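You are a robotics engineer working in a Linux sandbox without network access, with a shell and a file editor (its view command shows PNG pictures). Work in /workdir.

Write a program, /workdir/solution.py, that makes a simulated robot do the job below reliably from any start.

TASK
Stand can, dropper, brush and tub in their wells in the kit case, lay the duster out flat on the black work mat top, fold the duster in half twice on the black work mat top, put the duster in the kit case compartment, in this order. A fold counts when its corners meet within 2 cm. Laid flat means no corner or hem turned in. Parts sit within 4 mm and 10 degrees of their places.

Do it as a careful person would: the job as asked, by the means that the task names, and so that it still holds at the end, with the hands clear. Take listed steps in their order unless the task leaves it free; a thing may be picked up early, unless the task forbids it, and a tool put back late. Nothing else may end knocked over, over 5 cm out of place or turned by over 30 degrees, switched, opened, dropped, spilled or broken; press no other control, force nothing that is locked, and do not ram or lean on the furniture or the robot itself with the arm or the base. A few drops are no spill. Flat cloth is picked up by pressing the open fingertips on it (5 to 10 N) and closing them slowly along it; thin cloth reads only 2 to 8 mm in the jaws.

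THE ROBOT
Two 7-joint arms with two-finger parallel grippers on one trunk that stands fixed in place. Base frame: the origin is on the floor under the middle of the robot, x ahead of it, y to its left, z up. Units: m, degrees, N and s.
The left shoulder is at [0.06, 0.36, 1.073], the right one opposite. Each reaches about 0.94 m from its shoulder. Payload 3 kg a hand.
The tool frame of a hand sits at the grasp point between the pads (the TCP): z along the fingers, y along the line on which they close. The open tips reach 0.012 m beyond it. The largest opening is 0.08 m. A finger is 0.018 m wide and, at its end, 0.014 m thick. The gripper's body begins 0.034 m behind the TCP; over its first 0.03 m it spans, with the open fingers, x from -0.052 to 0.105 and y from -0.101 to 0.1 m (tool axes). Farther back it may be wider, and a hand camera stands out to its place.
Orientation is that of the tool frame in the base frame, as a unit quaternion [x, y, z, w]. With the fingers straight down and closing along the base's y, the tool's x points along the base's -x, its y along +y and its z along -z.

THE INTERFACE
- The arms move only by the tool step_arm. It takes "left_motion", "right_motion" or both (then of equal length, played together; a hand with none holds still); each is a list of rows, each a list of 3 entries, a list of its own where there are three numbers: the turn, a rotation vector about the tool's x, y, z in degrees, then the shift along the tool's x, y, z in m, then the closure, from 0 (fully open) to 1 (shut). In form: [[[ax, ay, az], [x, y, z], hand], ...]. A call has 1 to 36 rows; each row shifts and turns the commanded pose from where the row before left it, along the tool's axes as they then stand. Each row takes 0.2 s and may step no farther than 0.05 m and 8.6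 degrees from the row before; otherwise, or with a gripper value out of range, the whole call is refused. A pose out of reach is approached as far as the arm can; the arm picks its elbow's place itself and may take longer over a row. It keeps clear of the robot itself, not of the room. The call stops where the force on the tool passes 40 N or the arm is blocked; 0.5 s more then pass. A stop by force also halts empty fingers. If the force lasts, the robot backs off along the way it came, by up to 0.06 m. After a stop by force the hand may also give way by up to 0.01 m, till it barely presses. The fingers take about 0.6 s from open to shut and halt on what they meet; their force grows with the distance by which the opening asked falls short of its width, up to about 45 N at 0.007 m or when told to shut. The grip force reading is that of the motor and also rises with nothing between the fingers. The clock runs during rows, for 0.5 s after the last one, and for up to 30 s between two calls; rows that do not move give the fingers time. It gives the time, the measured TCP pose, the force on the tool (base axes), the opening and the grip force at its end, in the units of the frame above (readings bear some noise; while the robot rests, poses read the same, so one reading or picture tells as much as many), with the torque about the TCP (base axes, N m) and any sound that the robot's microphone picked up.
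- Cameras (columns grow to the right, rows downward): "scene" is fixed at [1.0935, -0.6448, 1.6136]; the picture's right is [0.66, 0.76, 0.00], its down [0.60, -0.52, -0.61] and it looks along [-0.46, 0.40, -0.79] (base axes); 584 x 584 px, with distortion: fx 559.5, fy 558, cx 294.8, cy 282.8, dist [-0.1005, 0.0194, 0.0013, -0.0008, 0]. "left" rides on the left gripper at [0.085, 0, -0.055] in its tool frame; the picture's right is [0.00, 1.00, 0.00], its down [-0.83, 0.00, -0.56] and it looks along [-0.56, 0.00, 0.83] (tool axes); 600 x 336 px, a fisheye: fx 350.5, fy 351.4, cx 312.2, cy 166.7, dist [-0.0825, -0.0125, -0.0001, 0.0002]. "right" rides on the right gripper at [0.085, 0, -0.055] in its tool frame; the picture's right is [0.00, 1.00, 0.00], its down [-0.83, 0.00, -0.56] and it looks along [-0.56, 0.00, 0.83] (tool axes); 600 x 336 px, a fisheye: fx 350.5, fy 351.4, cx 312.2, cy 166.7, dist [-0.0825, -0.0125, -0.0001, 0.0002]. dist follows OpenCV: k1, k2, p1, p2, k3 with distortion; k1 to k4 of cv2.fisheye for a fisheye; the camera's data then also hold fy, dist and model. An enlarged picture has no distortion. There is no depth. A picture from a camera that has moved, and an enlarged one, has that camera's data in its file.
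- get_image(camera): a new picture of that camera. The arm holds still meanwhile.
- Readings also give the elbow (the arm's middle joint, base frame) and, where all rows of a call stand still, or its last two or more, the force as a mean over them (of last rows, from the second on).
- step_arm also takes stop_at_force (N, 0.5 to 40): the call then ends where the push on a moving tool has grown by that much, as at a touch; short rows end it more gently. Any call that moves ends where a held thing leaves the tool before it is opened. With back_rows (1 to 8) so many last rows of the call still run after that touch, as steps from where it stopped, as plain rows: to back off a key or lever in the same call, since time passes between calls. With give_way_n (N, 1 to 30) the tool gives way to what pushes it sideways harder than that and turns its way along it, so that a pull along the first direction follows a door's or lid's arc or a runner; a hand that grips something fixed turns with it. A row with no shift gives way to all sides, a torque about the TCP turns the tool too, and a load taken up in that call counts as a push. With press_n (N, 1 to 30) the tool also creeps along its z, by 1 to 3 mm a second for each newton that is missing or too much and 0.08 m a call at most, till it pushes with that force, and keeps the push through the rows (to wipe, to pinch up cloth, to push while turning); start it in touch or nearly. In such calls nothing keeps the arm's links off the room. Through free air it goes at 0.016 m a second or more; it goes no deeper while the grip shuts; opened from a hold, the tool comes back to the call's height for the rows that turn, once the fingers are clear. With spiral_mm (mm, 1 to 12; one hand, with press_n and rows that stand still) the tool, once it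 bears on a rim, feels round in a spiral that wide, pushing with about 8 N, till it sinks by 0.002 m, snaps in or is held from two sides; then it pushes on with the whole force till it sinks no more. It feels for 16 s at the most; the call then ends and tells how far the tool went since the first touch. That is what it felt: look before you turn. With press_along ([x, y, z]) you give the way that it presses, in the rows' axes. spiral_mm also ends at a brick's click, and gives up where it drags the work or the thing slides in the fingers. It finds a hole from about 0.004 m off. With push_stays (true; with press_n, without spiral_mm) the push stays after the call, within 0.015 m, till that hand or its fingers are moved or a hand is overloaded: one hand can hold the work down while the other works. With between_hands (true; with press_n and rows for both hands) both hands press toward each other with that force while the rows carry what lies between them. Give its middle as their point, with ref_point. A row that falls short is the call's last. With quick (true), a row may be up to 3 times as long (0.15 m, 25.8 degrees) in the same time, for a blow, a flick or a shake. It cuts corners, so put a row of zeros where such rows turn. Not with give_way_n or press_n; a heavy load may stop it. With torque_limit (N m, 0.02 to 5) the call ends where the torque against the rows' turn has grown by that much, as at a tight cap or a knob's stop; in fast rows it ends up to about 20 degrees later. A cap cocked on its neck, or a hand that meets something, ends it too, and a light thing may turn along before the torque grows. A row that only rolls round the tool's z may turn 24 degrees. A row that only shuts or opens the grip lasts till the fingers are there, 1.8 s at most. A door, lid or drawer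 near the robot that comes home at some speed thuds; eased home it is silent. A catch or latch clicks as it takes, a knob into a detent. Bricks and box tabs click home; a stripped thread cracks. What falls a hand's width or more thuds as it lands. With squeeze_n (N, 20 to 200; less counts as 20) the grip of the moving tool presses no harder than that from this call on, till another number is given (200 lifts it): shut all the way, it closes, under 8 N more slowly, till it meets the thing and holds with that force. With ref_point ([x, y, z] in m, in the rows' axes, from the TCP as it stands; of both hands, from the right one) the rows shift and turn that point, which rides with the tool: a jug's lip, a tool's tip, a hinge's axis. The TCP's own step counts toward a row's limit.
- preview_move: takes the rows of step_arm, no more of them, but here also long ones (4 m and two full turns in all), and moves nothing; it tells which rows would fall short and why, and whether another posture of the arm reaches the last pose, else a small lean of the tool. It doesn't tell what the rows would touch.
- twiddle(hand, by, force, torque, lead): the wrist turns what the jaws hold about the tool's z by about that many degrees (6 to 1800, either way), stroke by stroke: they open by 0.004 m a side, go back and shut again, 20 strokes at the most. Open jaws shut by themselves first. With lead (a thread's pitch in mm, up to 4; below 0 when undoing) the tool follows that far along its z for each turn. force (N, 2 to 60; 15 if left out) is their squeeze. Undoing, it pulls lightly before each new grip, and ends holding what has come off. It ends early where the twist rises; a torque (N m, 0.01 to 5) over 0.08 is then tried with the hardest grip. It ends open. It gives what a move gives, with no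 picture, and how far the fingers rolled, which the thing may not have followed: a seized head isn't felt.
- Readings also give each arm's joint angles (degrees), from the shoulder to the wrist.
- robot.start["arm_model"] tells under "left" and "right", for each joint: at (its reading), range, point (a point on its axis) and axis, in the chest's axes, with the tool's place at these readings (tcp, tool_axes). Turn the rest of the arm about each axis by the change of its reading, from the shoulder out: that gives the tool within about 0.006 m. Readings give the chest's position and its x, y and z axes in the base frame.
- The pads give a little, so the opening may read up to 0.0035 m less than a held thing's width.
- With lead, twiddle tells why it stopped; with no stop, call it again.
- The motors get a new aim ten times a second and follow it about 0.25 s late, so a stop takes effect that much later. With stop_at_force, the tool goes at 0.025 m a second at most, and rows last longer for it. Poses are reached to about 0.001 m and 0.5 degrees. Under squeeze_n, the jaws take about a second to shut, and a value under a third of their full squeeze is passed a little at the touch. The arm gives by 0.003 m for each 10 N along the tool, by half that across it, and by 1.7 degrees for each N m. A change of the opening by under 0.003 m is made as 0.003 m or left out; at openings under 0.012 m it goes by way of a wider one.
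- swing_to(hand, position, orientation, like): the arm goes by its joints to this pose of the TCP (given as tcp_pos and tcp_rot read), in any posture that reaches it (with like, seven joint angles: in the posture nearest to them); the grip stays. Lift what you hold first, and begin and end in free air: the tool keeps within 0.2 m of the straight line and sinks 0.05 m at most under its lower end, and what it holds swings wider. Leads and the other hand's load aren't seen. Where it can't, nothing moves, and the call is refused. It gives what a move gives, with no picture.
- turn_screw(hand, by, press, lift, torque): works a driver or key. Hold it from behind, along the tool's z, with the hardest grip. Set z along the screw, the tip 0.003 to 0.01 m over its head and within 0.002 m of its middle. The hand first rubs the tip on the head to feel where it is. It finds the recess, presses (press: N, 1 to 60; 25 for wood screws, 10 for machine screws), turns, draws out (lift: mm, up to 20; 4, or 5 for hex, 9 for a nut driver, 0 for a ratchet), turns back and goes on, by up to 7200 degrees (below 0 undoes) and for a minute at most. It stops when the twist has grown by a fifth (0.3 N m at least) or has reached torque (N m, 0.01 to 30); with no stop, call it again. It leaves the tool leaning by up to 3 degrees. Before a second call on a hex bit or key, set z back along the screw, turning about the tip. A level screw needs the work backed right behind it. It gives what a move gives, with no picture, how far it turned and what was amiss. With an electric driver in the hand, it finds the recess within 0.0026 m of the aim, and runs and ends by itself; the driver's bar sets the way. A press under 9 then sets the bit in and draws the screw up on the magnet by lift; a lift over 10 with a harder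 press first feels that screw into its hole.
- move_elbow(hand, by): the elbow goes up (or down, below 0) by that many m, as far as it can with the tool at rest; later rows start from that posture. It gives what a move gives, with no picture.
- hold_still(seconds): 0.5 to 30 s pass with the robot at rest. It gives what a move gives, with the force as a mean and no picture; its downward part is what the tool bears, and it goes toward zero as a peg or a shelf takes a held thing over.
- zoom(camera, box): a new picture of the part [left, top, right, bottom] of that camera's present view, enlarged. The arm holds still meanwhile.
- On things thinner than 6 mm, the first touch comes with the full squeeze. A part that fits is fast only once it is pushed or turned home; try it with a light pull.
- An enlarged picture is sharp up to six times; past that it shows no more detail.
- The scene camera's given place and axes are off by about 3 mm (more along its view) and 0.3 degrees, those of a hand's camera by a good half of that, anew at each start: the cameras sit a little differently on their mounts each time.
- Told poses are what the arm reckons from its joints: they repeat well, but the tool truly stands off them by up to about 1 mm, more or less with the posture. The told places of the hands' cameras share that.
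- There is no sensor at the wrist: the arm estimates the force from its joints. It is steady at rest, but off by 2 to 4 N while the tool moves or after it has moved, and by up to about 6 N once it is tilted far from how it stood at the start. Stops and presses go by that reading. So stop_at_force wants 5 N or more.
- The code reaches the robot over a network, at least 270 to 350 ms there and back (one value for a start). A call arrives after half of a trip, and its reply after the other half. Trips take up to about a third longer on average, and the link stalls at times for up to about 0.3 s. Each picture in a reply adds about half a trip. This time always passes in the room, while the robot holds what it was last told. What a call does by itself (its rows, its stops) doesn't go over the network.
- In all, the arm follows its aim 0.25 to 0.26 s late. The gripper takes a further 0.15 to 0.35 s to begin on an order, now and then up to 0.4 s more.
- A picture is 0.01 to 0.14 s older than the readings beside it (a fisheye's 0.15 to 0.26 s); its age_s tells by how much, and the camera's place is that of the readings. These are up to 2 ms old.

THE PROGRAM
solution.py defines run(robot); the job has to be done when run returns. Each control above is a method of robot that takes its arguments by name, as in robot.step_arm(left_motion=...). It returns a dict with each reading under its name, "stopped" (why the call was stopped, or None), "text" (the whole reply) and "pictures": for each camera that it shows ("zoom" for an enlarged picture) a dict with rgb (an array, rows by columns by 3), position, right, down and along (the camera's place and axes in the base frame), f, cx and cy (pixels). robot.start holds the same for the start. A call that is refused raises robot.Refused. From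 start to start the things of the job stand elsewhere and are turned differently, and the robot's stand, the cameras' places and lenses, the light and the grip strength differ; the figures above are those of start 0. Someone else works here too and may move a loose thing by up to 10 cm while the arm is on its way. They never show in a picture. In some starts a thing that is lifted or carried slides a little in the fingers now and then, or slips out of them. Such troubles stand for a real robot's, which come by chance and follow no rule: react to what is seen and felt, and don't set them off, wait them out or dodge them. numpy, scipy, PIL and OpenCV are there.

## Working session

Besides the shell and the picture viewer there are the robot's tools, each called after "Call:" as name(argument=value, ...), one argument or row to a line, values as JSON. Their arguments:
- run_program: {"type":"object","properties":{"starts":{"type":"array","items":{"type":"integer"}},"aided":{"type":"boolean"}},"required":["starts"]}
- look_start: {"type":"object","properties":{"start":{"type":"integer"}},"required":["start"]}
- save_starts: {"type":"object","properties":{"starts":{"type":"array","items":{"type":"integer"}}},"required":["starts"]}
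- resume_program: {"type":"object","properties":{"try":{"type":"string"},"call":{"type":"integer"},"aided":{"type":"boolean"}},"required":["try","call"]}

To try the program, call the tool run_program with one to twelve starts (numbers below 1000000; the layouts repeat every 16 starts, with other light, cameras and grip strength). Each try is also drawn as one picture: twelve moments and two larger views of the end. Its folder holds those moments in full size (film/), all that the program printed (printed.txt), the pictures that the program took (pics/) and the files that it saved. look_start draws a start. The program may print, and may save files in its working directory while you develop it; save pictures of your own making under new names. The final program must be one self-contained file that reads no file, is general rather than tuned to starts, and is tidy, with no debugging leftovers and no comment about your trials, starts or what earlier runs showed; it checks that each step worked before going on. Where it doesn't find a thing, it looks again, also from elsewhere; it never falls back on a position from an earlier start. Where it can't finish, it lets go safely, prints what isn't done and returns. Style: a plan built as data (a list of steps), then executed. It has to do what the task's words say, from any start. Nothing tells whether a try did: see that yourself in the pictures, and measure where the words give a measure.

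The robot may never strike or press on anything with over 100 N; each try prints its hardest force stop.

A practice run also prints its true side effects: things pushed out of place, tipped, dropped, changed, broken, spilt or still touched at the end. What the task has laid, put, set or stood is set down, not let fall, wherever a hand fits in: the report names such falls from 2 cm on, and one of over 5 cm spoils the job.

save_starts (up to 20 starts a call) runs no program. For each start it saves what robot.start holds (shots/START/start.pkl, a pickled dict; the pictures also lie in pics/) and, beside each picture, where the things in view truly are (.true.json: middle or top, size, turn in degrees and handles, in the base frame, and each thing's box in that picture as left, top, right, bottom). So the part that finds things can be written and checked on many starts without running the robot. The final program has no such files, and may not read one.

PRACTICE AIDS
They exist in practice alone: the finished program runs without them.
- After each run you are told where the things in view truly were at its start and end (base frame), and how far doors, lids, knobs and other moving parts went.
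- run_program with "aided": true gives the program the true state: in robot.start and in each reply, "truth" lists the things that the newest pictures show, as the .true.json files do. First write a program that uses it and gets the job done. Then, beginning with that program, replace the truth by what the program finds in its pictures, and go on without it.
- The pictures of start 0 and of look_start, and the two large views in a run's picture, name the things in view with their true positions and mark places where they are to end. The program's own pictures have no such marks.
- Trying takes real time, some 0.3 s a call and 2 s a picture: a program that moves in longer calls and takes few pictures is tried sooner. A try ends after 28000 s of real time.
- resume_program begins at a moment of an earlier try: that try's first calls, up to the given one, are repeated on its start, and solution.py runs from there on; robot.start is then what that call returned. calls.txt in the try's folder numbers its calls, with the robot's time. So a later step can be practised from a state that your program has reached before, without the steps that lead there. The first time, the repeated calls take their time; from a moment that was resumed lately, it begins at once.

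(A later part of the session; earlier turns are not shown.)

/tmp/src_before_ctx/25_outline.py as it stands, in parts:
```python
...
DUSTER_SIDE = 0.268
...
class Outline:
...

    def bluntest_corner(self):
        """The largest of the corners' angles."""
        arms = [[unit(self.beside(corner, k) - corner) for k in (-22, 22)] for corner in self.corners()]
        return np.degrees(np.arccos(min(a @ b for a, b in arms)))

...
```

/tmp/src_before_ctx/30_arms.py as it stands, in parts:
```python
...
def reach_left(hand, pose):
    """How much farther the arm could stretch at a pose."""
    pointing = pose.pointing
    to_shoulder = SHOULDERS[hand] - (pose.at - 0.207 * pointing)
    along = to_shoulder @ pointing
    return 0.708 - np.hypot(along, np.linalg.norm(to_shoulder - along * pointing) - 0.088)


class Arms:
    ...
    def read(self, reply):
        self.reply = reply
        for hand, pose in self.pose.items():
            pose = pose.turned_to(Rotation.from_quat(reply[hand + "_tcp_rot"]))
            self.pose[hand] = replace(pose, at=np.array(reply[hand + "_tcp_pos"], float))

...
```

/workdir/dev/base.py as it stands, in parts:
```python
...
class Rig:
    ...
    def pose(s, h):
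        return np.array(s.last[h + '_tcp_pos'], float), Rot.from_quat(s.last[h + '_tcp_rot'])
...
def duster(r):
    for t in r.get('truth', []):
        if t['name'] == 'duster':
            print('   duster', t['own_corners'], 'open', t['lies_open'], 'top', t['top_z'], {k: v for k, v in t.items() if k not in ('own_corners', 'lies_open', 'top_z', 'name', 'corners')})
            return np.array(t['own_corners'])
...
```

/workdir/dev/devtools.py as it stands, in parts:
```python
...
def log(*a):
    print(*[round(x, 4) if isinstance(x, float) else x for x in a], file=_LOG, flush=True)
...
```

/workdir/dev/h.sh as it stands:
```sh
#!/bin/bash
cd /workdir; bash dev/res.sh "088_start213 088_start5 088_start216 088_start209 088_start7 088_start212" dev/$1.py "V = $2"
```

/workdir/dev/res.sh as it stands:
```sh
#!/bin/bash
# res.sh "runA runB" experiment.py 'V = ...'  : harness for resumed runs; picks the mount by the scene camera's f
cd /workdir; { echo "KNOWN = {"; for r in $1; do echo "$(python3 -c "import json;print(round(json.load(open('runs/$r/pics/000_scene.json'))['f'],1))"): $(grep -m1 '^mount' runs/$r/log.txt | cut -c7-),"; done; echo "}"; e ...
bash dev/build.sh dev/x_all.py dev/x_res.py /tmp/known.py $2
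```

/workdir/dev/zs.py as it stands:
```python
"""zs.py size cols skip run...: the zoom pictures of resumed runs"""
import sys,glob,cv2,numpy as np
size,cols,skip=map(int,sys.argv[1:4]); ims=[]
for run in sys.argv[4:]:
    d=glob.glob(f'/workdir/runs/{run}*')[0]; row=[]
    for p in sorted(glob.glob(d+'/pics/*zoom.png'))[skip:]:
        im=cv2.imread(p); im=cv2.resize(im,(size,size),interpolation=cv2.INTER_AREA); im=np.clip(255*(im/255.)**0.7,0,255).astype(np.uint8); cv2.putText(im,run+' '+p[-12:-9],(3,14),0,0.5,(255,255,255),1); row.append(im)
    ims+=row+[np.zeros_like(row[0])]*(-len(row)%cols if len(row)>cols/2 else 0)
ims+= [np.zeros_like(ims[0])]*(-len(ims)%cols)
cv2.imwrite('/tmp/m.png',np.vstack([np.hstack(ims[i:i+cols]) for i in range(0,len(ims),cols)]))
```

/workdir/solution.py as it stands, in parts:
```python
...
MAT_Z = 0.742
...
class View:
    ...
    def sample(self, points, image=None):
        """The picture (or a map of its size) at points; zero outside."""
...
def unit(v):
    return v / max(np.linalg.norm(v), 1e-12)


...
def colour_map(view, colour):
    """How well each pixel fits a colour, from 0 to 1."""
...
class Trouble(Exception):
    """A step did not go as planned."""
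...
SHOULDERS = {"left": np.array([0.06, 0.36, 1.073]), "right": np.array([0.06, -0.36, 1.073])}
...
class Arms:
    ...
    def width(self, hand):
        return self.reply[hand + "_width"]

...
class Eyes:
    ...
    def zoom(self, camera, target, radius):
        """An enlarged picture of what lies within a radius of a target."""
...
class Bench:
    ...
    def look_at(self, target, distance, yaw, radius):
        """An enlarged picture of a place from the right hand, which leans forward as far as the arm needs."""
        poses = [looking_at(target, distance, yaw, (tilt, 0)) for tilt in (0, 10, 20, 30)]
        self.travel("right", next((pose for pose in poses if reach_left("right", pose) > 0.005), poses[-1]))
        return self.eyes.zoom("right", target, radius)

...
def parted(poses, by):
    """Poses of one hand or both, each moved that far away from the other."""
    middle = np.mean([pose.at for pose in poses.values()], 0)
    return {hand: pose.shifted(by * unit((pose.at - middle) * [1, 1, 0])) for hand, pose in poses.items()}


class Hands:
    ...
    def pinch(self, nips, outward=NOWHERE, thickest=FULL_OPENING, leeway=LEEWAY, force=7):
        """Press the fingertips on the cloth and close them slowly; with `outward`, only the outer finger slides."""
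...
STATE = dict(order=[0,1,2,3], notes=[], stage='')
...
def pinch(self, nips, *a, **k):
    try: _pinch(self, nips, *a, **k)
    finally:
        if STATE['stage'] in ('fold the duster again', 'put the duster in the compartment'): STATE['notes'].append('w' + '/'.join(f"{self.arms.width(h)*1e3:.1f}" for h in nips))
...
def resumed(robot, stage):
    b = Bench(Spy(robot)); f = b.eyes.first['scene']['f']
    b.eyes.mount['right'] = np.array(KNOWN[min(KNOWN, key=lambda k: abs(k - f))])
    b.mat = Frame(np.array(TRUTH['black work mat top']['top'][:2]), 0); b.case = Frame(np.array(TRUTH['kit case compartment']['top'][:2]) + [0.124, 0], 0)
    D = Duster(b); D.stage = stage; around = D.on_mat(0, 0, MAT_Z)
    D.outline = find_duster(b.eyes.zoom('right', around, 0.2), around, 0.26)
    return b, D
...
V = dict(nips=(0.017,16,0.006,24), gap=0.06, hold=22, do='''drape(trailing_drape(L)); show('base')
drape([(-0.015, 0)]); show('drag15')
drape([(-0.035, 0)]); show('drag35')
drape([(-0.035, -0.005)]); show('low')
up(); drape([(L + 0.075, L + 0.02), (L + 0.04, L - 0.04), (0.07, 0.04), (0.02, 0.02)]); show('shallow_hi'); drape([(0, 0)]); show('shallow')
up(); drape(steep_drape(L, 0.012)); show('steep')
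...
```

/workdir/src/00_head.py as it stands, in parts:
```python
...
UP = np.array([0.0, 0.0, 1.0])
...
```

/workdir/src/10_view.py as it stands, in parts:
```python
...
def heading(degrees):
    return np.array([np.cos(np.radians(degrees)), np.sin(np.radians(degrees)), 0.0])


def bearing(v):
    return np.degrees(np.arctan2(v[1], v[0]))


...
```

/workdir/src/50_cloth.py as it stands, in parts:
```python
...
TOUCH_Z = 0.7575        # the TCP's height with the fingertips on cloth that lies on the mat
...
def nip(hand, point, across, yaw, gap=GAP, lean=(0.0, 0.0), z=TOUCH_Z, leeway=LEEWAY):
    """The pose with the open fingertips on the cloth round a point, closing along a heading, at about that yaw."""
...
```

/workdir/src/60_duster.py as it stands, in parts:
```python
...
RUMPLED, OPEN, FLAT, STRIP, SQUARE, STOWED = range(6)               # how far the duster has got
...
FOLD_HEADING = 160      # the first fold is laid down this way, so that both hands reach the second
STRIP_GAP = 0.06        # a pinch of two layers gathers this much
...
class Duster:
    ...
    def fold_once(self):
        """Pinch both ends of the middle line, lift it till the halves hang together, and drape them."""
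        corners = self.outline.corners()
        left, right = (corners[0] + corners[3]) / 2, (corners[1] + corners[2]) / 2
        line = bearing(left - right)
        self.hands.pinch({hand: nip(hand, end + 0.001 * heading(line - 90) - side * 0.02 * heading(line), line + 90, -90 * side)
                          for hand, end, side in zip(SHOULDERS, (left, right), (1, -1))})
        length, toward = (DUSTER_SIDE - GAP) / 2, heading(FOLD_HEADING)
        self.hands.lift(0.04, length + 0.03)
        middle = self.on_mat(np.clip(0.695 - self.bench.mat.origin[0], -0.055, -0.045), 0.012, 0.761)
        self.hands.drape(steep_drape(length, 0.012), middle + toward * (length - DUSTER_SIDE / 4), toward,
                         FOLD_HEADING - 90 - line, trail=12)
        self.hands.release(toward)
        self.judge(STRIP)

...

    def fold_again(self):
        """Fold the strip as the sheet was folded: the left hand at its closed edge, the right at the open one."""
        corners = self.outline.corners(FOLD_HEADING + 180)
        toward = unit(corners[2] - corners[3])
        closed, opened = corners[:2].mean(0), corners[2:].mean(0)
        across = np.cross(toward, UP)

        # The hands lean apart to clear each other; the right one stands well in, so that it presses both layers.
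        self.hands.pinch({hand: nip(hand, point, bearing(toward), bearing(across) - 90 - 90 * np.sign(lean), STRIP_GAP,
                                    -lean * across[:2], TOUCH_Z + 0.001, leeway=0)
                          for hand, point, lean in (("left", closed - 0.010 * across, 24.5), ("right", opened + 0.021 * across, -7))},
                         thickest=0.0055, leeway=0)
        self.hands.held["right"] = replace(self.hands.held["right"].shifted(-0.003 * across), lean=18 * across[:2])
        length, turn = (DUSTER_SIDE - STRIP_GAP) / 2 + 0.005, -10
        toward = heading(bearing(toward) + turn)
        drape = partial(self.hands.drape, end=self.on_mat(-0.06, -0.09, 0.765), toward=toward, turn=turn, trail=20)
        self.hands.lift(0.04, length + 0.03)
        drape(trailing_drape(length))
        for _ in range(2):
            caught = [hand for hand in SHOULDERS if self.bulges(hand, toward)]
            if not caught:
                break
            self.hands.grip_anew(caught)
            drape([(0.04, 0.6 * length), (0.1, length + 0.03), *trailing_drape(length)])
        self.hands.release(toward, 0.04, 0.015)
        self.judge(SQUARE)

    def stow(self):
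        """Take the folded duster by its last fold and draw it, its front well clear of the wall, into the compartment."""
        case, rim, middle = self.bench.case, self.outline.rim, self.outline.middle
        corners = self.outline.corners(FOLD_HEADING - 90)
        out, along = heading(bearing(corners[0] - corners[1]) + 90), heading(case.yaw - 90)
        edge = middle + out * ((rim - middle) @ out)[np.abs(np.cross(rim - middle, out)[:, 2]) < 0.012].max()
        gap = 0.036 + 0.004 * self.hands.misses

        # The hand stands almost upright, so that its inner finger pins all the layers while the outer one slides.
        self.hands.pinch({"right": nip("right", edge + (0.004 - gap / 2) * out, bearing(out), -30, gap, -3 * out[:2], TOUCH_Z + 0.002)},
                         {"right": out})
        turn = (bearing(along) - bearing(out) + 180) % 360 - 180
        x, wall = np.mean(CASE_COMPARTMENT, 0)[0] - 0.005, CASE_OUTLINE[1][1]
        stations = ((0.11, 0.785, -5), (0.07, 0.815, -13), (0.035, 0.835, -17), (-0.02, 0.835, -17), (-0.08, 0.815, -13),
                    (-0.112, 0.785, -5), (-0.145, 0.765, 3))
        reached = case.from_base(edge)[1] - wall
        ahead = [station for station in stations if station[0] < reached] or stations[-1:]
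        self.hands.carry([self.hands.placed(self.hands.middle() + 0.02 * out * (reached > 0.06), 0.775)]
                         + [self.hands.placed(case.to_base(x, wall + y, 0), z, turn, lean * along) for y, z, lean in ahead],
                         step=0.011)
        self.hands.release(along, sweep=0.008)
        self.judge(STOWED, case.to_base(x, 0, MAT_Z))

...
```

```bash
cd /workdir; grep '^#' runs/096_start213/log.txt | grep -v zoom | sed -E 's/F\[[^]]*\] //g; s/J\[[^]]*\] //g; s/real=[0-9]+ //; s/ T-?[0-9.]+//g' | cut -c1-200 | sed -n 3,40p; python3 dev/zs.py 300 5 2 096
```

```text
#4 t=283.0 l18,r18,press_n=7,press_along=[0.34209479388326475, -0.0011313020076611094, 0.9396647658360582]   | l [0.6428,-0.1216,0.7583] w0.0038 g23.7 R-0.13 | r [0.7509,-0.1559,0.7581] w0.0042 g30.5 
#7 t=285.9 l6,r6   | l [0.6389,-0.12,0.8925] w0.0038 g24.0 R-0.07 | r [0.7479,-0.1551,0.8921] w0.0042 g31.0 R-0.02
#8 t=287.6 l4,r4   | l [0.6954,-0.0429,0.8948] w0.0035 g23.3 R12.29 | r [0.798,-0.0957,0.894] w0.0042 g31.0 R-12.07
#9 t=291.4 l15,r15   | l [0.6048,-0.2021,0.7678] w0.0035 g22.9 R12.36 | r [0.7064,-0.2561,0.7653] w0.0042 g31.1 R-12.33
#11 t=292.8 l1,r1   | l [0.6115,-0.2212,0.7658] w0.0035 g23.4 R12.36 | r [0.7135,-0.274,0.7639] w0.0042 g30.6 R-12.47
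#12 t=293.9 l1,r1   | l [0.6111,-0.2215,0.7659] w0.0035 g23.4 R12.37 | r [0.7137,-0.2748,0.7651] w0.0042 g30.9 R-12.26
#14 t=295.4 l1,r1   | l [0.5974,-0.2373,0.7656] w0.0035 g23.9 R12.42 | r [0.7,-0.2912,0.7646] w0.0042 g30.7 R-12.25
#15 t=296.4 l1,r1   | l [0.5981,-0.2365,0.7656] w0.0035 g23.2 R12.36 | r [0.7007,-0.2905,0.7647] w0.0042 g30.3 R-12.23
#17 t=297.9 l1,r1   | l [0.598,-0.2379,0.7635] w0.0038 g24.4 R12.44 | r [0.7006,-0.2918,0.7615] w0.0042 g30.1 R-12.43
#18 t=298.9 l1,r1   | l [0.598,-0.2377,0.7612] w0.0035 g22.8 R12.18 | r [0.7001,-0.2914,0.7613] w0.0042 g30.6 R-12.22
#20 t=301.2 l5,r5   | l [0.6364,-0.1723,0.821] w0.0035 g23.4 R12.44 | r [0.7402,-0.2245,0.8261] w0.0042 g30.4 R-12.3
#21 t=303.3 l6,r6   | l [0.6685,-0.1213,0.9034] w0.0035 g23.1 R12.4 | r [0.7721,-0.1755,0.9041] w0.0042 g30.9 R-12.19
#22 t=304.9 l4,r4   | l [0.6946,-0.0438,0.8942] w0.0035 g22.8 R12.36 | r [0.7987,-0.0978,0.8951] w0.0042 g30.8 R-12.19
#23 t=308.1 l12,r12   | l [0.6136,-0.1835,0.7848] w0.0035 g23.0 R12.42 | r [0.7163,-0.2388,0.784] w0.0042 g31.0 R-12.47
#25 t=309.8 l2,r2   | l [0.6186,-0.2078,0.7668] w0.0035 g23.6 R12.17 | r [0.7217,-0.2618,0.766] w0.0042 g30.4 R-12.37
#26 t=310.8 l1,r1   | l [0.6186,-0.2082,0.7657] w0.0035 g23.4 R12.34 | r [0.7218,-0.2623,0.7649] w0.0042 g30.3 R-12.16
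#28 t=313.1 l4,r4   | l [0.6368,-0.1742,0.8276] w0.0035 g23.8 R12.53 | r [0.7411,-0.2278,0.8295] w0.0042 g30.5 R-12.29
#29 t=315.1 l6,r6   | l [0.6684,-0.1215,0.9036] w0.0035 g23.2 R12.5 | r [0.7717,-0.1757,0.9041] w0.0042 g30.4 R-12.3
#30 t=316.4 l2,r2   | l [0.6854,-0.091,0.8966] w0.0035 g22.9 R12.12 | r [0.7889,-0.145,0.8966] w0.0042 g30.6 R-12.37
#31 t=319.8 l13,r13   | l [0.619,-0.2077,0.7664] w0.0035 g23.1 R12.58 | r [0.7214,-0.262,0.7652] w0.0042 g30.4 R-12.3
#33 t=322.0 l4,r4   | l [0.638,-0.1731,0.828] w0.0035 g22.9 R12.08 | r [0.741,-0.2269,0.8299] w0.0042 g30.5 R-12.3
#34 t=324.0 l6,r6   | l [0.669,-0.1218,0.9037] w0.0035 g23.7 R12.5 | r [0.7718,-0.1758,0.9042] w0.0042 g31.1 R-12.24
#35 t=325.9 l4,r4   | l [0.6937,-0.0419,0.895] w0.0035 g23.8 R12.44 | r [0.7988,-0.095,0.8925] w0.0042 g30.7 R-12.11
#36 t=329.6 l15,r15   | l [0.6025,-0.2008,0.7678] w0.0035 g23.2 R12.43 | r [0.7073,-0.2561,0.7644] w0.0042 g30.9 R-12.37
#38 t=331.7 l4,r4   | l [0.637,-0.172,0.8293] w0.0035 g23.7 R12.28 | r [0.7425,-0.2278,0.829] w0.0042 g31.0 R-12.3
#39 t=333.7 l6,r6   | l [0.6669,-0.1201,0.9048] w0.0035 g23.8 R12.32 | r [0.7737,-0.1755,0.9043] w0.0042 g30.6 R-12.29
#40 t=335.4 l4,r4   | l [0.6989,-0.0473,0.8931] w0.0035 g23.6 R12.36 | r [0.8035,-0.1021,0.8957] w0.0042 g30.3 R-12.38
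#41 t=339.2 l15,r15   | l [0.609,-0.2046,0.7661] w0.0035 g23.6 R12.42 | r [0.7092,-0.2578,0.7674] w0.0042 g30.9 R-12.4
#43 t=341.2 l4,r4   | l [0.6424,-0.175,0.8271] w0.0035 g23.4 R12.17 | r [0.7378,-0.2257,0.8301] w0.0042 g30.3 R-12.36
#44 t=343.4 l6,r6   | l [0.672,-0.1235,0.9036] w0.0035 g23.3 R12.45 | r [0.7668,-0.1716,0.9032] w0.0042 g30.4 R-12.32
#45 t=345.3 l5,r5   | l [0.639,-0.0235,0.8946] w0.0035 g23.1 R-0.19 | r [0.7411,-0.0771,0.8939] w0.0042 g30.3 R0.07
#46 t=349.1 l15,r15   | l [0.5474,-0.1805,0.7655] w0.0035 g23.2 R0.03 | r [0.6486,-0.2362,0.7665] w0.0042 g30.7 R-0.07
```

View /tmp/m.png

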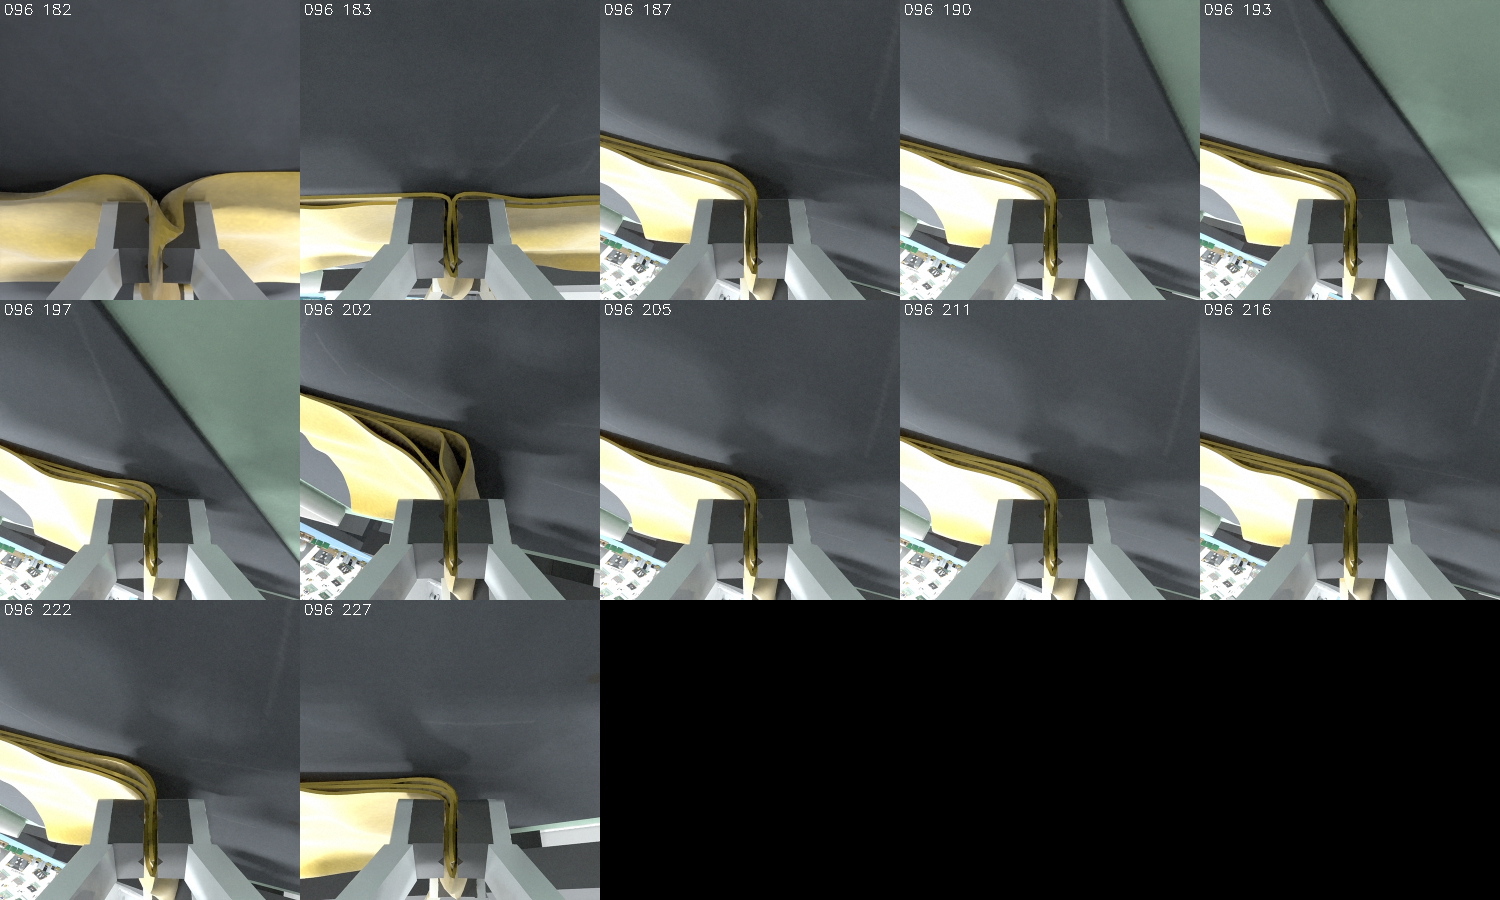

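```bash
cd /workdir; cat src/[0-8]*.py > /tmp/pure.py; cat > /tmp/r.py <<'E'
exec(open('/tmp/pure.py').read())
t=heading(250); across=np.cross(t,UP)
for mat in ((0.73,-0.145),(0.73,-0.195),(0.78,-0.145)):
    mid=np.r_[mat[0]+np.clip(0.695-mat[0],-0.055,-0.045),mat[1]+0.012,0]
    print(mat, 'R', [(l,round(1e3*reach_left('right',nip('right',mid-0.061*across,250,bearing(across),0.06,l*across[:2],TOUCH_Z+0.001,0)))) for l in range(8,32,3)])
    print(mat, 'L', [(l,round(1e3*reach_left('left',nip('left',mid+0.048*across,250,bearing(across)-180,0.06,-l*across[:2],TOUCH_Z+0.001,0)))) for l in range(8,28,3)])
print(reach_left('right',nip('right',np.array([0.7456,-0.154,0]),250,bearing(across),0.06,24*across[:2],TOUCH_Z+0.001,0)))
E
python3 /tmp/r.py; python3 - <<'E'
import glob,json,numpy as np
for d in sorted(glob.glob('/workdir/runs/08[678]_*')):
    R=[json.loads(l[4:]) for l in open(d+'/log.txt') if l.startswith('REC')]
    s=[r for r in R if r.get('aim')==3 and r['got']==3]
    if s: Q=np.array(s[0]['Q']); print(d[-12:], Q.mean(0)[:2].round(3), end=' | ')
E
```

```text
(0.73, -0.145) R [(8, 51), (11, 41), (14, 32), (17, 22), (20, 12), (23, 2), (26, -8), (29, -18)]
(0.73, -0.145) L [(8, 62), (11, 71), (14, 79), (17, 87), (20, 94), (23, 100), (26, 106)]
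(0.73, -0.195) R [(8, 62), (11, 52), (14, 42), (17, 32), (20, 22), (23, 11), (26, 1), (29, -10)]
(0.73, -0.195) L [(8, 29), (11, 38), (14, 46), (17, 54), (20, 61), (23, 67), (26, 73)]
(0.78, -0.145) R [(8, 12), (11, 3), (14, -7), (17, -17), (20, -27), (23, -37), (26, -47), (29, -57)]
(0.78, -0.145) L [(8, 32), (11, 40), (14, 49), (17, 57), (20, 64), (23, 70), (26, 76)]
-0.0045083716467380075
086_start208 [ 0.691 -0.185] | 086_start209 [ 0.74  -0.137] | 086_start211 [ 0.696 -0.137] | 086_start212 [ 0.689 -0.136] | 086_start215 [ 0.692 -0.142] | 086_start216 [ 0.698 -0.137] | 086_start217 [ 0.692 -0.19 ] | 086_start218 [ 0.691 -0.136] | 086_start219 [ 0.689 -0.138] | 086_start223 [ 0.689 -0.138] | 087_start213 [ 0.691 -0.137] | s/087_start4 [ 0.688 -0.135] | s/087_start5 [ 0.689 -0.139] | s/087_start6 [ 0.688 -0.126] | s/087_start7 [ 0.691 -0.135] | /088_start10 [ 0.697 -0.136] | 088_start209 [ 0.732 -0.137] | 088_start211 [ 0.699 -0.137] | 088_start212 [ 0.697 -0.137] | 088_start213 [ 0.691 -0.136] | 088_start216 [ 0.699 -0.135] | 088_start220 [ 0.691 -0.138] | 088_start223 [ 0.688 -0.137] | s/088_start4 [ 0.688 -0.137] | s/088_start5 [ 0.69  -0.137] | s/088_start6 [ 0.689 -0.137] | s/088_start7 [ 0.691 -0.137] | 
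```

```bash
cd /workdir; python3 - <<'E'
import glob,json,numpy as np
E=[]
for d in sorted(glob.glob('/workdir/runs/08[678]_*')):
    R=[json.loads(l[4:]) for l in open(d+'/log.txt') if l.startswith('REC')]
    s=[r for r in R if r.get('aim')==2 and r['got']==2 and r['C']]
    if s:
        Q=np.array(s[-1]['Q']); C=np.array(s[-1]['C']); C=C[[np.linalg.norm(C-q,axis=1).argmin() for q in Q]]
        e=(Q-C)*1e3; E.append(e); print(d[-12:], e.mean(0).round(1), e[:,0].round(1), end=' | ')
E=np.array(E); print(); print(E.mean(0).round(2), E.mean(1).std(0))
E
cat src/10_view.py | sed -n 1,70p; grep -n "def colour_map" -A22 src/20_find.py src/10_view.py | cut -d- -f3- | head -40
```

```text
086_start208 [-2.1  1.7  2. ] [-2.  -0.7 -2.  -3.7] | 086_start209 [-1.1  1.2  2. ] [ 0.9 -0.3 -3.3 -1.8] | 086_start211 [ 0.1 -0.5  2. ] [ 0.9 -0.7 -0.5  0.5] | 086_start212 [ 3.   1.1 -1.3] [ 0.8  0.4 -0.9 11.7] | 086_start215 [-0.8 -2.4  2. ] [-0.8  1.4 -1.  -3. ] | 086_start216 [1.4 1.  2. ] [0.7 1.9 0.9 2.2] | 086_start217 [-1.   0.4  2. ] [-0.9  0.5 -1.1 -2.6] | 086_start218 [-1.6 -0.3  2. ] [-1.  -0.2 -1.7 -3.5] | 086_start219 [-1.4 -0.7  2. ] [-1.1 -0.1 -1.4 -3. ] | 086_start223 [-2.2  0.   2. ] [-0.6 -1.1 -3.8 -3.2] | 087_start211 [-0.2 -0.   1.8] [ 0.6  0.4 -1.8  0. ] | 087_start213 [-0.6 -0.6  2. ] [ 0.6  0.5 -1.7 -1.7] | s/087_start4 [-1.6  0.8  2. ] [-0.1 -0.6 -2.1 -3.7] | s/087_start5 [-2.4 -0.3  1.8] [-1.4 -0.5 -4.  -3.8] | s/087_start6 [-4.6 -0.3  2. ] [-2.9 -2.6 -5.8 -6.8] | s/087_start7 [-0.7  0.7  2. ] [ 0.4  0.6 -2.  -1.7] | /088_start10 [ 0.1 -0.5  2. ] [ 0.9  0.4 -0.8 -0.2] | 088_start209 [-1.2  0.8  2. ] [ 0.7 -0.6 -3.5 -1.4] | 088_start211 [1.  0.1 1.3] [2.  1.  0.2 0.6] | 088_start212 [-0.4 -0.4  2. ] [-0.2  0.5 -1.7 -0.2] | 088_start213 [-1.4 -0.2  2. ] [-0.3 -0.1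 -3.  -2.2] | 088_start216 [1.3 0.8 1.8] [2.7 1.2 0.3 0.9] | 088_start220 [-1.9 -0.   2. ] [-1.6 -0.4 -2.8 -3. ] | 088_start223 [-2.7  0.2  2. ] [-1.6 -0.8 -3.9 -4.7] | s/088_start4 [-1.2  1.3  2. ] [-0.9 -0.2 -1.3 -2.3] | s/088_start5 [-2.9 -0.4  2. ] [-1.7 -0.9 -4.3 -4.8] | s/088_start6 [-3.6 -0.5  2. ] [-2.4 -1.9 -5.3 -4.6] | s/088_start7 [-0.5  1.2  2. ] [ 0.6 -0.1 -2.2 -0.4] | 
[[-0.28 -0.9   1.82]
 [-0.11  1.36  2.  ]
 [-2.16  1.33  2.  ]
 [-1.65 -1.17  1.5 ]] [1.5488934  0.83709838 0.61256768]
# ---------------------------------------------------------------- pictures

class View:
    """A picture with its camera. `mount` corrects the camera's seat: a turn, then a shift, in its own axes."""

    def __init__(self, picture, mount=None):
        self.picture = picture
        self.rgb = picture["rgb"].astype(np.float32)
        self.focal = np.array([picture["f"], picture.get("fy", picture["f"])], float)
        self.middle = np.array([picture["cx"], picture["cy"]], float)
        self.dist = picture.get("dist")
        self.fisheye = picture.get("model") == "fisheye"
        self.seat(mount)

    def seat(self, mount):
        told = np.array([self.picture[k] for k in ("right", "down", "along")], float).T
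        self.axes, self.origin = told, np.array(self.picture["position"], float)
        if mount is not None:
            self.axes = told @ Rotation.from_rotvec(mount[:3]).as_matrix()
            self.origin = self.origin + told @ mount[3:]

    def project(self, points):
        """Pixels of points (..., 3); far outside the picture for what the lens cannot see."""
        local = (np.asarray(points, float) - self.origin) @ self.axes
        flat = local[..., :2] / np.maximum(local[..., 2:], 1e-6)
        r2 = (flat ** 2).sum(-1, keepdims=True)
        k = self.dist
        if k is not None and self.fisheye:
            r = np.sqrt(r2) + 1e-12
            t = np.arctan(r)
            flat = flat * t * np.polyval([k[3], k[2], k[1], k[0], 1], t * t) / r
        elif k is not None:
            tangential = np.array([k[3], k[2]])
            flat = flat * (np.polyval([k[4], k[1], k[0], 1], r2) + 2 * (flat @ tangential)[..., None]) + r2 * tangential
        return np.where(r2 < (6.0 if self.fisheye else 2.0), self.middle + self.focal * flat, -1e4)

    def shows(self, points, border=1):
        pixels = self.project(points)
        return ((pixels >= border) & (pixels <= np.array(self.rgb.shape[1::-1]) - 1 - border)).all(-1)

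    def sample(self, points, image=None):
        """The picture (or a map of its size) at points; zero outside."""
        image = self.rgb if image is None else image
        pixels = self.project(points).astype(np.float32)
        listed = pixels.reshape(-1, 2)
        padded = np.resize(listed, (len(listed) // 512 + 1, 512, 2))
        values = cv2.remap(image, padded, None, cv2.INTER_LINEAR)
        return values.reshape(-1, *image.shape[2:])[:len(listed)].reshape(pixels.shape[:-1] + image.shape[2:])


def grid(low, high, step, z):
    """Points of a level plane; the first index runs along x, the second along y."""
    x, y = np.meshgrid(*(np.arange(a, b, step) for a, b in zip(low, high)), indexing="ij")
    return np.stack([x, y, np.full_like(x, z)], -1)


def heading(degrees):
    return np.array([np.cos(np.radians(degrees)), np.sin(np.radians(degrees)), 0.0])


def bearing(v):
    return np.degrees(np.arctan2(v[1], v[0]))


def unit(v):
    return v / max(np.linalg.norm(v), 1e-12)


def ramp(x, low, high):
    return np.clip((x - low) / (high - low), 0.0, 1.0)
src/20_find.py:17:def colour_map(view, colour):
    """How well each pixel fits a colour, from 0 to 1."""
    logs = np.log(cv2.GaussianBlur(view.rgb, (0, 0), 0.7) + 8)
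    features = (logs[..., 0] - logs[..., 1], logs[..., 2] - logs[..., 1], logs.mean(-1))
    fit = np.ones(logs.shape[:2], np.float32)
    for value, (low, high), soft in zip(features, COLOURS[colour], (0.05, 0.05, 0.15)):
        fit *= ramp(value, low - soft, low + soft) * (1 - ramp(value, high - soft, high + soft))
    return fit


# ---------------------------------------------------------------- the case and the mat

@dataclass
class Frame:
    """A level frame on the table."""
    origin: np.ndarray
    yaw: float

    def to_base(self, x, y, z):
        x, y = np.asarray(x)[..., None], np.asarray(y)[..., None]
        return np.r_[self.origin, z] + x * heading(self.yaw) + y * heading(self.yaw + 90)

    def from_base(self, points):
```

```bash
cd /workdir; grep -n "def get_bearings" -A38 src/40_parts.py; grep -n "def fit_wells" -A32 src/20_find.py; grep -h '^mount' runs/088_*/log.txt | python3 -c "
import sys,numpy as np
M=np.array([eval(l[6:]) for l in sys.stdin]); print((M*1e3).round(1))"; for d in runs/088_*; do grep -m3 fit_wells $d/log.txt | tail -1; done | cut -c1-80 | tr '\n' ' '
```

```text
57:    def get_bearings(self):
58-        """Find the mat and the case: roughly from afar, then closely."""
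59-        for view in self.overviews():
60-            case, self.mat = find_case(view), self.mat or find_mat(view)
61-            if case and self.mat and self.seat_camera(case):
62-                self.mat = find_mat(self.look_at(self.mat.to_base(0, 0, MAT_Z), 0.52, 0, 0.24)) or self.mat
63-                return
64-        raise Trouble("the mat or the case is not to be seen")
65-
66-    def look_at_case(self):
67-        """Find the case anew from above."""
68-        for distance, radius in ((0.45, 0.2), (0.6, 0.3)):
69-            view = self.look_at(self.case.to_base(*np.mean(CASE_OUTLINE, 0), CASE_RIM_Z), distance, 0, radius)
70-            case = follow_case(view, self.case)
71-            if case:
72-                self.case = case
73-                return
74-        raise Trouble("the case is not to be seen")
75-
76-    def clear_hands(self):
77-        """Open the hands where they are, and take them away from the bench."""
78-        arms = self.arms
79-        for hand, parked in PARKED.items():
80-            arms.play({hand: [arms.pose[hand].opened(min(arms.width(hand) + 0.01, FULL_OPENING))]})
81-            arms.play({hand: self.way_to(hand, parked)}, step=0.048)
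82-
83-    def ground(self, around, reach):
84-        """Points of whatever a thing may rest on near a place."""
85-        points = grid(np.subtract(around[:2], reach), np.add(around[:2], reach), 0.0015, TABLE_Z).reshape(-1, 3)
86-        points[np.abs(self.mat.from_base(points)).max(1) < MAT_SIDE / 2, 2] = MAT_Z
87-        for box, z in ((CASE_OUTLINE, CASE_FLOOR_Z), (CASE_BLOCK, CASE_BLOCK_Z)):
88-            points[within(self.case.from_base(points), box), 2] = z
89-        return points
90-
91-
92-# ---------------------------------------------------------------- standing the parts in their wells
93-
94-LOOK_Z = 0.862          # no point of a hand is lower than this while it looks at a part
95-WELL_DEPTH = CASE_BLOCK_Z - CASE_FLOOR_Z
117:def fit_wells(views, case, wells=PARTS, mount=None):
118-    """Fit the case to the wells' rims; without a known mount, fit the camera's seat as well."""
119-    around = np.array([heading(a) for a in range(0, 360, 6)])
120-    start = np.r_[case.origin, np.radians(case.yaw), CASE_BLOCK_Z, np.zeros(6) if mount is None else mount]
121-    spread = np.r_[0.1, 0.1, 0.5 if mount is None else 0.1, 0.002, np.repeat([0.003, 0.002], 3) * (1 if mount is None else 1e-3)]
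122-
123-    def centres(x):
124-        for view in views:
125-            view.seat(x[4:])
126-        return Frame(x[:2], np.degrees(x[2])).to_base(np.zeros(len(wells)), [p.well_y for p in wells], x[3])
127-
128-    def misfit(scaled):
129-        x = start + scaled * spread
130-        middles, errors = centres(x), [np.tile(scaled, 150)]
131-        for view, k, local in rays:
132-            ray = local @ view.axes.T
133-            hits = view.origin + ray * (x[3] - view.origin[2]) / ray[:, 2:]
134-            errors.append((np.linalg.norm(hits - middles[k], axis=1) - wells[k].well_radius) / 0.0005)
135-        return np.concatenate(errors)
136-
137-    scaled = np.zeros(len(start))
138-    for span in (0.007, 0.004, 0.002):
139-        middles, rays = centres(start + scaled * spread), []
140-        for view in views:
141-            for k, part in enumerate(wells):
142-                rim = middles[k] + around * part.well_radius
143-                offset, strength = edge_offsets(view, rim, around, span, rising=True)
144-                rays.append((view, k, ((rim + around * offset[:, None] - view.origin) @ view.axes)[strength > 0.3]))
145-        scaled = least_squares(misfit, scaled, loss="soft_l1" if span > 0.005 else "cauchy").x
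146-    x = start + scaled * spread
147-    on_rim = (np.abs(misfit(scaled)[150 * len(start):]) < 1).sum() / (len(around) * len(views) * len(wells))
148-    return Frame(x[:2], np.degrees(x[2])), x[4:], on_rim
149-
[[ 0.5  0.9  0.1  0.9  0.1 -0.3]
 [-0.7  0.2 -0.   0.7  0.4 -1.4]
 [ 0.2 -0.2 -0.  -0.7 -0.  -0.1]
 [ 0.6  0.5  0.   0.8  0.5  1. ]
 [ 0.4  0.6  0.   0.8 -0.2 -0.1]
 [ 0.4 -0.5 -0.1 -0.4  0.4  0.1]
 [ 0.1  0.2  0.   0.1 -0.3 -4.2]
 [-1.4 -0.2 -0.  -0.   1.2  0. ]
 [ 0.1  0.6  0.   0.2 -0.1 -0.6]
 [-0.6  0.9  0.1  1.2 -0.  -0.6]
 [ 0.1  0.6  0.1  1.9  0.9  0.2]
 [-0.1  0.6 -0.   1.3  0.7  0.8]]
    fit_wells [ 0.799  -0.5152] -0.1 1.0     fit_wells [ 0.8492 -0.5146] -0.11 0.88     fit_wells [ 0.8137 -0.5199] 2.15 0.12     fit_wells [ 0.7993 -0.5192] -0.03 1.0     fit_wells [ 0.799  -0.5155] 0.01 1.0     fit_wells [ 0.8002 -0.5168] -0.16 1.0     fit_wells [ 0.7996 -0.5159] 0.17 1.0     fit_wells [ 0.7986 -0.5162] -0.05 1.0     fit_wells [ 0.7987 -0.5156] 0.3 1.0     fit_wells [ 0.7996 -0.5157] -0.09 1.0     fit_wells [ 0.8131 -0.5196] 0.83 0.05     fit_wells [ 0.799 -0.516] -0.27 0.59 
```

```bash
cd /workdir; sed -n 1,56p src/40_parts.py; for d in runs/088_*; do echo -n "${d##*start} "; grep -B1 -m1 '^mount' $d/log.txt | head -1 | cut -c1-60; done
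```

```text
# ---------------------------------------------------------------- the bench

TRAVEL_Z = 0.93         # an empty hand passes over everything on the bench at this height
PARKED = {"left": Pose(np.array([0.45, 0.48, 1.05]), -45.0, opening=FULL_OPENING),
          "right": Pose(np.array([0.50, -0.45, 1.02]), 0.0, opening=FULL_OPENING)}


class Bench:
    """The robot at its bench, and where the case and the mat are."""

    def __init__(self, robot):
        self.arms = Arms(robot)
        self.eyes = Eyes(robot, self.arms)
        self.case = self.mat = None

    def has_bearings(self):
        return self.eyes.mount["right"] is not None

    def way_to(self, hand, pose):
        """The way of an empty hand to a pose, over everything."""
        return [end.raised_to(TRAVEL_Z) for end in (self.arms.pose[hand], pose) if end.at[2] < TRAVEL_Z] + [pose]

    def travel(self, hand, pose):
        self.arms.move({hand: self.way_to(hand, pose)}, step=0.048)

    def look_at(self, target, distance, yaw, radius):
        """An enlarged picture of a place from the right hand, which leans forward as far as the arm needs."""
        poses = [looking_at(target, distance, yaw, (tilt, 0)) for tilt in (0, 10, 20, 30)]
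        self.travel("right", next((pose for pose in poses if reach_left("right", pose) > 0.005), poses[-1]))
        return self.eyes.zoom("right", target, radius)

    def overviews(self):
        """Pictures of the whole bench, from one place after another."""
        for hand in SHOULDERS:
            self.travel(hand, PARKED[hand].shifted([-0.05, 0, 0]))
        yield self.eyes.look("scene")
        for y in (-0.5, -0.15):
            self.travel("right", looking_at([0.75, y, TABLE_Z], 0.5, 0))
            yield self.eyes.look("right")

    def seat_camera(self, case):
        """Look at the wells from four sides, which places the case and the right hand's camera; tells whether it did."""
        views = []
        for yaw, tilt, distance in ((90, 20, 0.28), (0, 0, 0.30), (0, 15, 0.22), (-90, 20, 0.26)):
            middle = case.to_base(0, 0, CASE_BLOCK_Z)
            self.travel("right", looking_at(middle, distance, yaw, (tilt, 0)))
            views.append(self.eyes.zoom("right", middle, 0.11 if views else 0.13))
            if len(views) == 1 and not (case := find_case(views[0])):
                return False
        case, mount, on_rim = fit_wells(views, case)
        if on_rim > 0.6:
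            self.case, self.eyes.mount["right"] = case, mount
        return self.has_bearings()

10     fit_wells [ 0.7997 -0.517 ] -0.11 0.89
209     fit_wells [ 0.85   -0.5155] -0.21 0.94
211     fit_wells [ 0.8003 -0.5161] -0.18 0.95
212     fit_wells [ 0.7991 -0.5179] 0.1 0.89
213     fit_wells [ 0.7993 -0.5163] -0.12 1.0
216     fit_wells [ 0.8002 -0.5166] -0.18 0.79
220     fit_wells [ 0.7995 -0.5164] 0.21 0.97
223     fit_wells [ 0.799 -0.516] 0.01 1.0
4     fit_wells [ 0.7996 -0.5156] 0.19 0.94
5     fit_wells [ 0.7989 -0.5163] -0.02 0.94
6     fit_wells [ 0.7985 -0.5159] 0.22 0.82
7     fit_wells [ 0.7994 -0.5154] -0.22 0.99
```

```bash
cd /workdir; python3 - <<'E'
s=open('src/25_outline.py').read()
s=s.replace('''    def bluntest_corner(self):''','''    def edge(self, point, out):
        """Where the way out from a point, as wide as a fingertip, leaves the duster."""
        ahead = self.rim[np.abs(np.cross(self.rim - point, out)[:, 2]) < 0.012]
        return point + out * ((ahead - point) @ out).max()

    def bluntest_corner(self):''')
s+='''

def rim_near(view, point, out):
    """Where the duster's lowest layer ends, on the line that runs out through a point near its rim."""
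    line = np.r_[point[:2], MAT_Z + 0.001] + np.outer(np.arange(-0.015, 0.015, 0.0002), out)
    yellow = view.sample(line, colour_map(view, "yellow")) > 0.5
    if yellow[-1] or not yellow.any():
        raise Trouble("the duster's rim is not where it was")
    return line[yellow][-1]
'''
open('src/25_outline.py','w').write(s)
s=open('src/60_duster.py').read()
a=s.index('    def fold_again(self):'); b=s.index('        length, turn = (DUSTER_SIDE - STRIP_GAP)')
s=s[:a]+'''    def strip_nips(self):
        """How the hands pinch the middle of the strip, leaning apart, and the direction along the strip.

        The left one takes the closed edge. At the open edge the lower layer stands out a little: the right hand sets
        the low side of its fingertips on that, so that the lower layer is gathered and takes the upper one along."""
        corners = self.outline.corners(FOLD_HEADING + 180)
        middle, toward = corners.mean(0), unit(corners[2] - corners[3])
        out = np.cross(UP, toward)
        closed, opened = self.outline.edge(middle, -out), self.outline.edge(middle, out)
        view = self.bench.look_at(opened, 0.17, 0, 0.06)
        rim = [rim_near(view, opened + side * (STRIP_GAP / 2 + 0.004) * toward, out) for side in (-1, 1)]
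        along = bearing(rim[1] - rim[0])
        for lean in range(24, 8, -1):
            inset = 0.0105 - 0.001 / np.tan(np.radians(lean)) + 0.003 * self.hands.misses
            right = nip("right", np.mean(rim, 0) - inset * out, along, bearing(out), STRIP_GAP,
                        -lean * heading(along + 90)[:2], TOUCH_Z + 0.001, leeway=0)
            if reach_left("right", right) > -0.008:
                break
        left = nip("left", closed + 0.0195 * out, bearing(toward), bearing(-out), STRIP_GAP, 22 * out[:2], TOUCH_Z + 0.001, 0)
        return {"left": left, "right": right}, toward

    def fold_again(self):
        """Fold the strip as the sheet was folded."""
        nips, toward = self.strip_nips()
        self.hands.pinch(nips, thickest=0.0055, leeway=0)
        self.hands.held = parted(self.hands.held, 0.0015)
'''+s[b:]
s=s.replace('''        case, rim, middle = self.bench.case, self.outline.rim, self.outline.middle
        corners = self.outline.corners(FOLD_HEADING - 90)''','''        case, corners = self.bench.case, self.outline.corners(FOLD_HEADING - 90)''')
s=s.replace('''        edge = middle + out * ((rim - middle) @ out)[np.abs(np.cross(rim - middle, out)[:, 2]) < 0.012].max()
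''','''        edge = self.outline.edge(self.outline.middle, out)
''')
s=s.replace("np.clip(0.695 - self.bench.mat.origin[0], -0.055, -0.045)","-0.053")
open('src/60_duster.py','w').write(s)
E
cat > dev/x_h3.py <<'E'
def run(robot):
    b, D = resumed(robot, STRIP); A = b.arms; H = D.hands; STATE['order'] = V.get('order', [3, 2, 1, 0])
    corners = D.outline.corners(FOLD_HEADING + 180)
    closed, opened = corners[:2].mean(0), corners[2:].mean(0)
    toward = unit(corners[2] - corners[3]); across = np.cross(toward, UP)
    _sn = D.strip_nips
    def sn():
        N, t = _sn()
        for h, p, s in (('left', closed, -1), ('right', opened, 1)):
            tip = N[h].at + 0.012 * N[h].pointing; print(h, 'inset', round(s * (tip - p) @ across * 1e3, 1), 't', round((tip - p) @ toward * 1e3, 1), 'yaw', round(N[h].yaw - bearing(across), 1), np.round(N[h].lean), end=' ')
        return N, t
    D.strip_nips = sn
    _p = H.pinch
    def p(*a, **k):
        _p(*a, **k); print([round(A.width(h) * 1e3, 1) for h in SHOULDERS])
        for c in SHOULDERS: b.eyes.zoom(c, A.pose[c].at, 0.04)
    H.pinch = p
    D.fold_again(); print(*STATE['notes'])
E
bash dev/h.sh x_h3 "dict()"; python3 - <<'E'
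exec(open('/workdir/solution.py').read().split('# ======== dev only')[0])
t=heading(250); across=np.cross(t,UP); out=np.cross(UP,t); print(across,out)
print(nip('right',np.array([0.7456,-0.154,0]),250,bearing(across),0.06,24*across[:2],TOUCH_Z+0.001,0))
print(nip('right',np.array([0.7456,-0.154,0]),250,bearing(across)-90+90,0.06,24*across[:2],TOUCH_Z+0.001,0))
print(nip('right',np.array([0.7456,-0.154,0]),250,bearing(out),0.06,-24*heading(340)[:2],TOUCH_Z+0.001,0))
print(nip('left',np.array([0.64,-0.12,0]),250,bearing(across)-180,0.06,-24*across[:2],TOUCH_Z+0.001,0))
print(nip('left',np.array([0.64,-0.12,0]),250,bearing(-out),0.06,24*out[:2],TOUCH_Z+0.001,0))
E
```

```text
[-0.93969262  0.34202014  0.        ] [ 0.93969262 -0.34202014  0.        ]
Pose(at=array([ 0.75018649, -0.15566935,  0.76112318]), yaw=np.int64(160), lean=array([-22.5526229 ,   8.20848344]), opening=0.06)
Pose(at=array([ 0.75018649, -0.15566935,  0.76112318]), yaw=np.int64(160), lean=array([-22.5526229 ,   8.20848344]), opening=0.06)
Pose(at=array([ 0.75018649, -0.15566935,  0.76112318]), yaw=np.int64(-20), lean=array([-22.5526229 ,   8.20848344]), opening=0.06)
Pose(at=array([ 0.63541351, -0.11833065,  0.76112318]), yaw=np.int64(-20), lean=array([22.5526229 , -8.20848344]), opening=0.06)
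Pose(at=array([ 0.63541351, -0.11833065,  0.76112318]), yaw=np.int64(-20), lean=array([22.5526229 , -8.20848344]), opening=0.06)
```

```bash
cd /workdir; sed -i 's/along, bearing(out), STRIP_GAP,/along, bearing(-out), STRIP_GAP,/; s/bearing(toward), bearing(-out), STRIP_GAP, 22/bearing(toward), bearing(out), STRIP_GAP, 22/' src/60_duster.py; grep -n "STRIP_GAP," src/60_duster.py; bash dev/h.sh x_h3 "dict()"
```

```text
192:            right = nip("right", np.mean(rim, 0) - inset * out, along, bearing(-out), STRIP_GAP,
196:        left = nip("left", closed + 0.0195 * out, bearing(toward), bearing(out), STRIP_GAP, 22 * out[:2], TOUCH_Z + 0.001, 0)
```

Call:
resume_program(
  try="088_start213",
  call=140,
  aided=true,
)

```text
start 213: the program ran to its end; ended at 329 s after 27 calls; force stops 0; side effects: none; picture: runs/097_start213/film.png
truly, at the start (base frame, m): spray can middle [0.881, -0.376, 0.794], turned 160.0 degrees; oil dropper middle [0.586, -0.354, 0.777], turned 40.0 degrees; dusting brush middle [0.667, -0.329, 0.786], turned -104.0 degrees; swab tub middle [0.732, -0.362, 0.779], turned -95.0 degrees; duster middle [0.668, 0.14, 0.756], its own corners [[0.582, 0.23, 0.746], [0.566, 0.047, 0.745], [0.776, 0.052, 0.745], [0.774, 0.233, 0.745]], 54% lying open; black work mat top top [0.73, -0.145, 0.742], turned -90.0 degrees; kit case compartment top [0.675, -0.517, 0.744], turned -90.0 degrees; rag dish middle [0.67, 0.14, 0.751], turned -89.0 degrees; kit case middle [0.71, -0.517, 0.757], turned -90.0 degrees; new battery middle [0.62, 0.288, 0.771], turned -82.0 degrees; thick lens middle [0.718, 0.36, 0.85], turned -90.0 degrees; reflector cup middle [0.718, 0.36, 0.833], turned -90.0 degrees; lantern head middle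 [0.718, 0.36, 0.825], turned -90.0 degrees
truly, at the end (base frame, m): spray can middle [0.8, -0.445, 0.798], turned 160.0 degrees; oil dropper middle [0.8, -0.491, 0.781], turned 100.0 degrees; dusting brush middle [0.8, -0.532, 0.789], turned -63.0 degrees; swab tub middle [0.799, -0.584, 0.783], turned -46.0 degrees; duster middle [0.656, -0.193, 0.748], its own corners [[0.743, -0.156, 0.745], [0.738, -0.162, 0.743], [0.738, -0.154, 0.745], [0.733, -0.152, 0.746]], 26% lying open; black work mat top top [0.73, -0.145, 0.742], turned -90.0 degrees; kit case compartment top [0.675, -0.517, 0.744], turned -90.0 degrees; new battery middle [0.62, 0.288, 0.771], turned -82.0 degrees; thick lens middle [0.718, 0.36, 0.85], turned -90.0 degrees; reflector cup middle [0.718, 0.36, 0.833], turned -90.0 degrees; lantern head middle [0.718, 0.36, 0.825], turned -90.0 degrees; rag dish middle [0.67, 0.14, 0.751], turned -89.0 degrees; lantern body middle [0.718, 0.36, 0.769], turned -90.0 degrees; scrap tray middle [0.862, 0.26, 0.755], turned -90.0 degrees
left inset 15.6 t -2.2 yaw -180.0 [21. -7.] right inset 6.1 t 2.2 yaw -0.3 [-23.   8.] [3.8, 4.6]
bulge left 20 bulge left 11 f2 12 [[-6,2],[-1,2],[2,-6],[5,2]]
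```

```bash
cd /workdir; python3 - <<'E'
s=open('src/60_duster.py').read()
s=s.replace('''        middle, toward = corners.mean(0), unit(corners[2] - corners[3])
        out = np.cross(UP, toward)
        closed, opened = self.outline.edge(middle, -out), self.outline.edge(middle, out)
''','''        toward = unit(corners[2] - corners[3])
        out = np.cross(UP, toward)
        closed, opened = self.outline.edge(corners[:2].mean(0), -out), self.outline.edge(corners[2:].mean(0), out)
''')
open('src/60_duster.py','w').write(s)
import glob,cv2,numpy as np
ps=sorted(glob.glob('runs/097*/pics/*.png')); print([p[-13:] for p in ps])
ps=[p for p in ps if int(p.split('/')[-1][:3])>=178 and 'scene' not in p]
ims=[]
for p in ps[:10]:
    im=cv2.imread(p)
    if 'zoom' not in p: im=im[36:,160:460]
    im=cv2.resize(im,(300,300)); im=np.clip(255*(im/255.)**0.7,0,255).astype(np.uint8); cv2.putText(im,p[-13:-4],(3,14),0,0.5,(255,255,255),1); ims.append(im)
ims+=[np.zeros_like(im)]*(10-len(ims))
cv2.imwrite('/tmp/m.png',np.vstack([np.hstack(ims[:5]),np.hstack(ims[5:])]))
E
```

```text
['/173_zoom.png', '174_scene.png', '/175_left.png', '176_right.png', '/177_zoom.png', '/179_zoom.png', '/184_zoom.png', '/185_zoom.png', '/189_left.png', '190_right.png', '/195_left.png', '196_right.png', '/203_zoom.png']
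```

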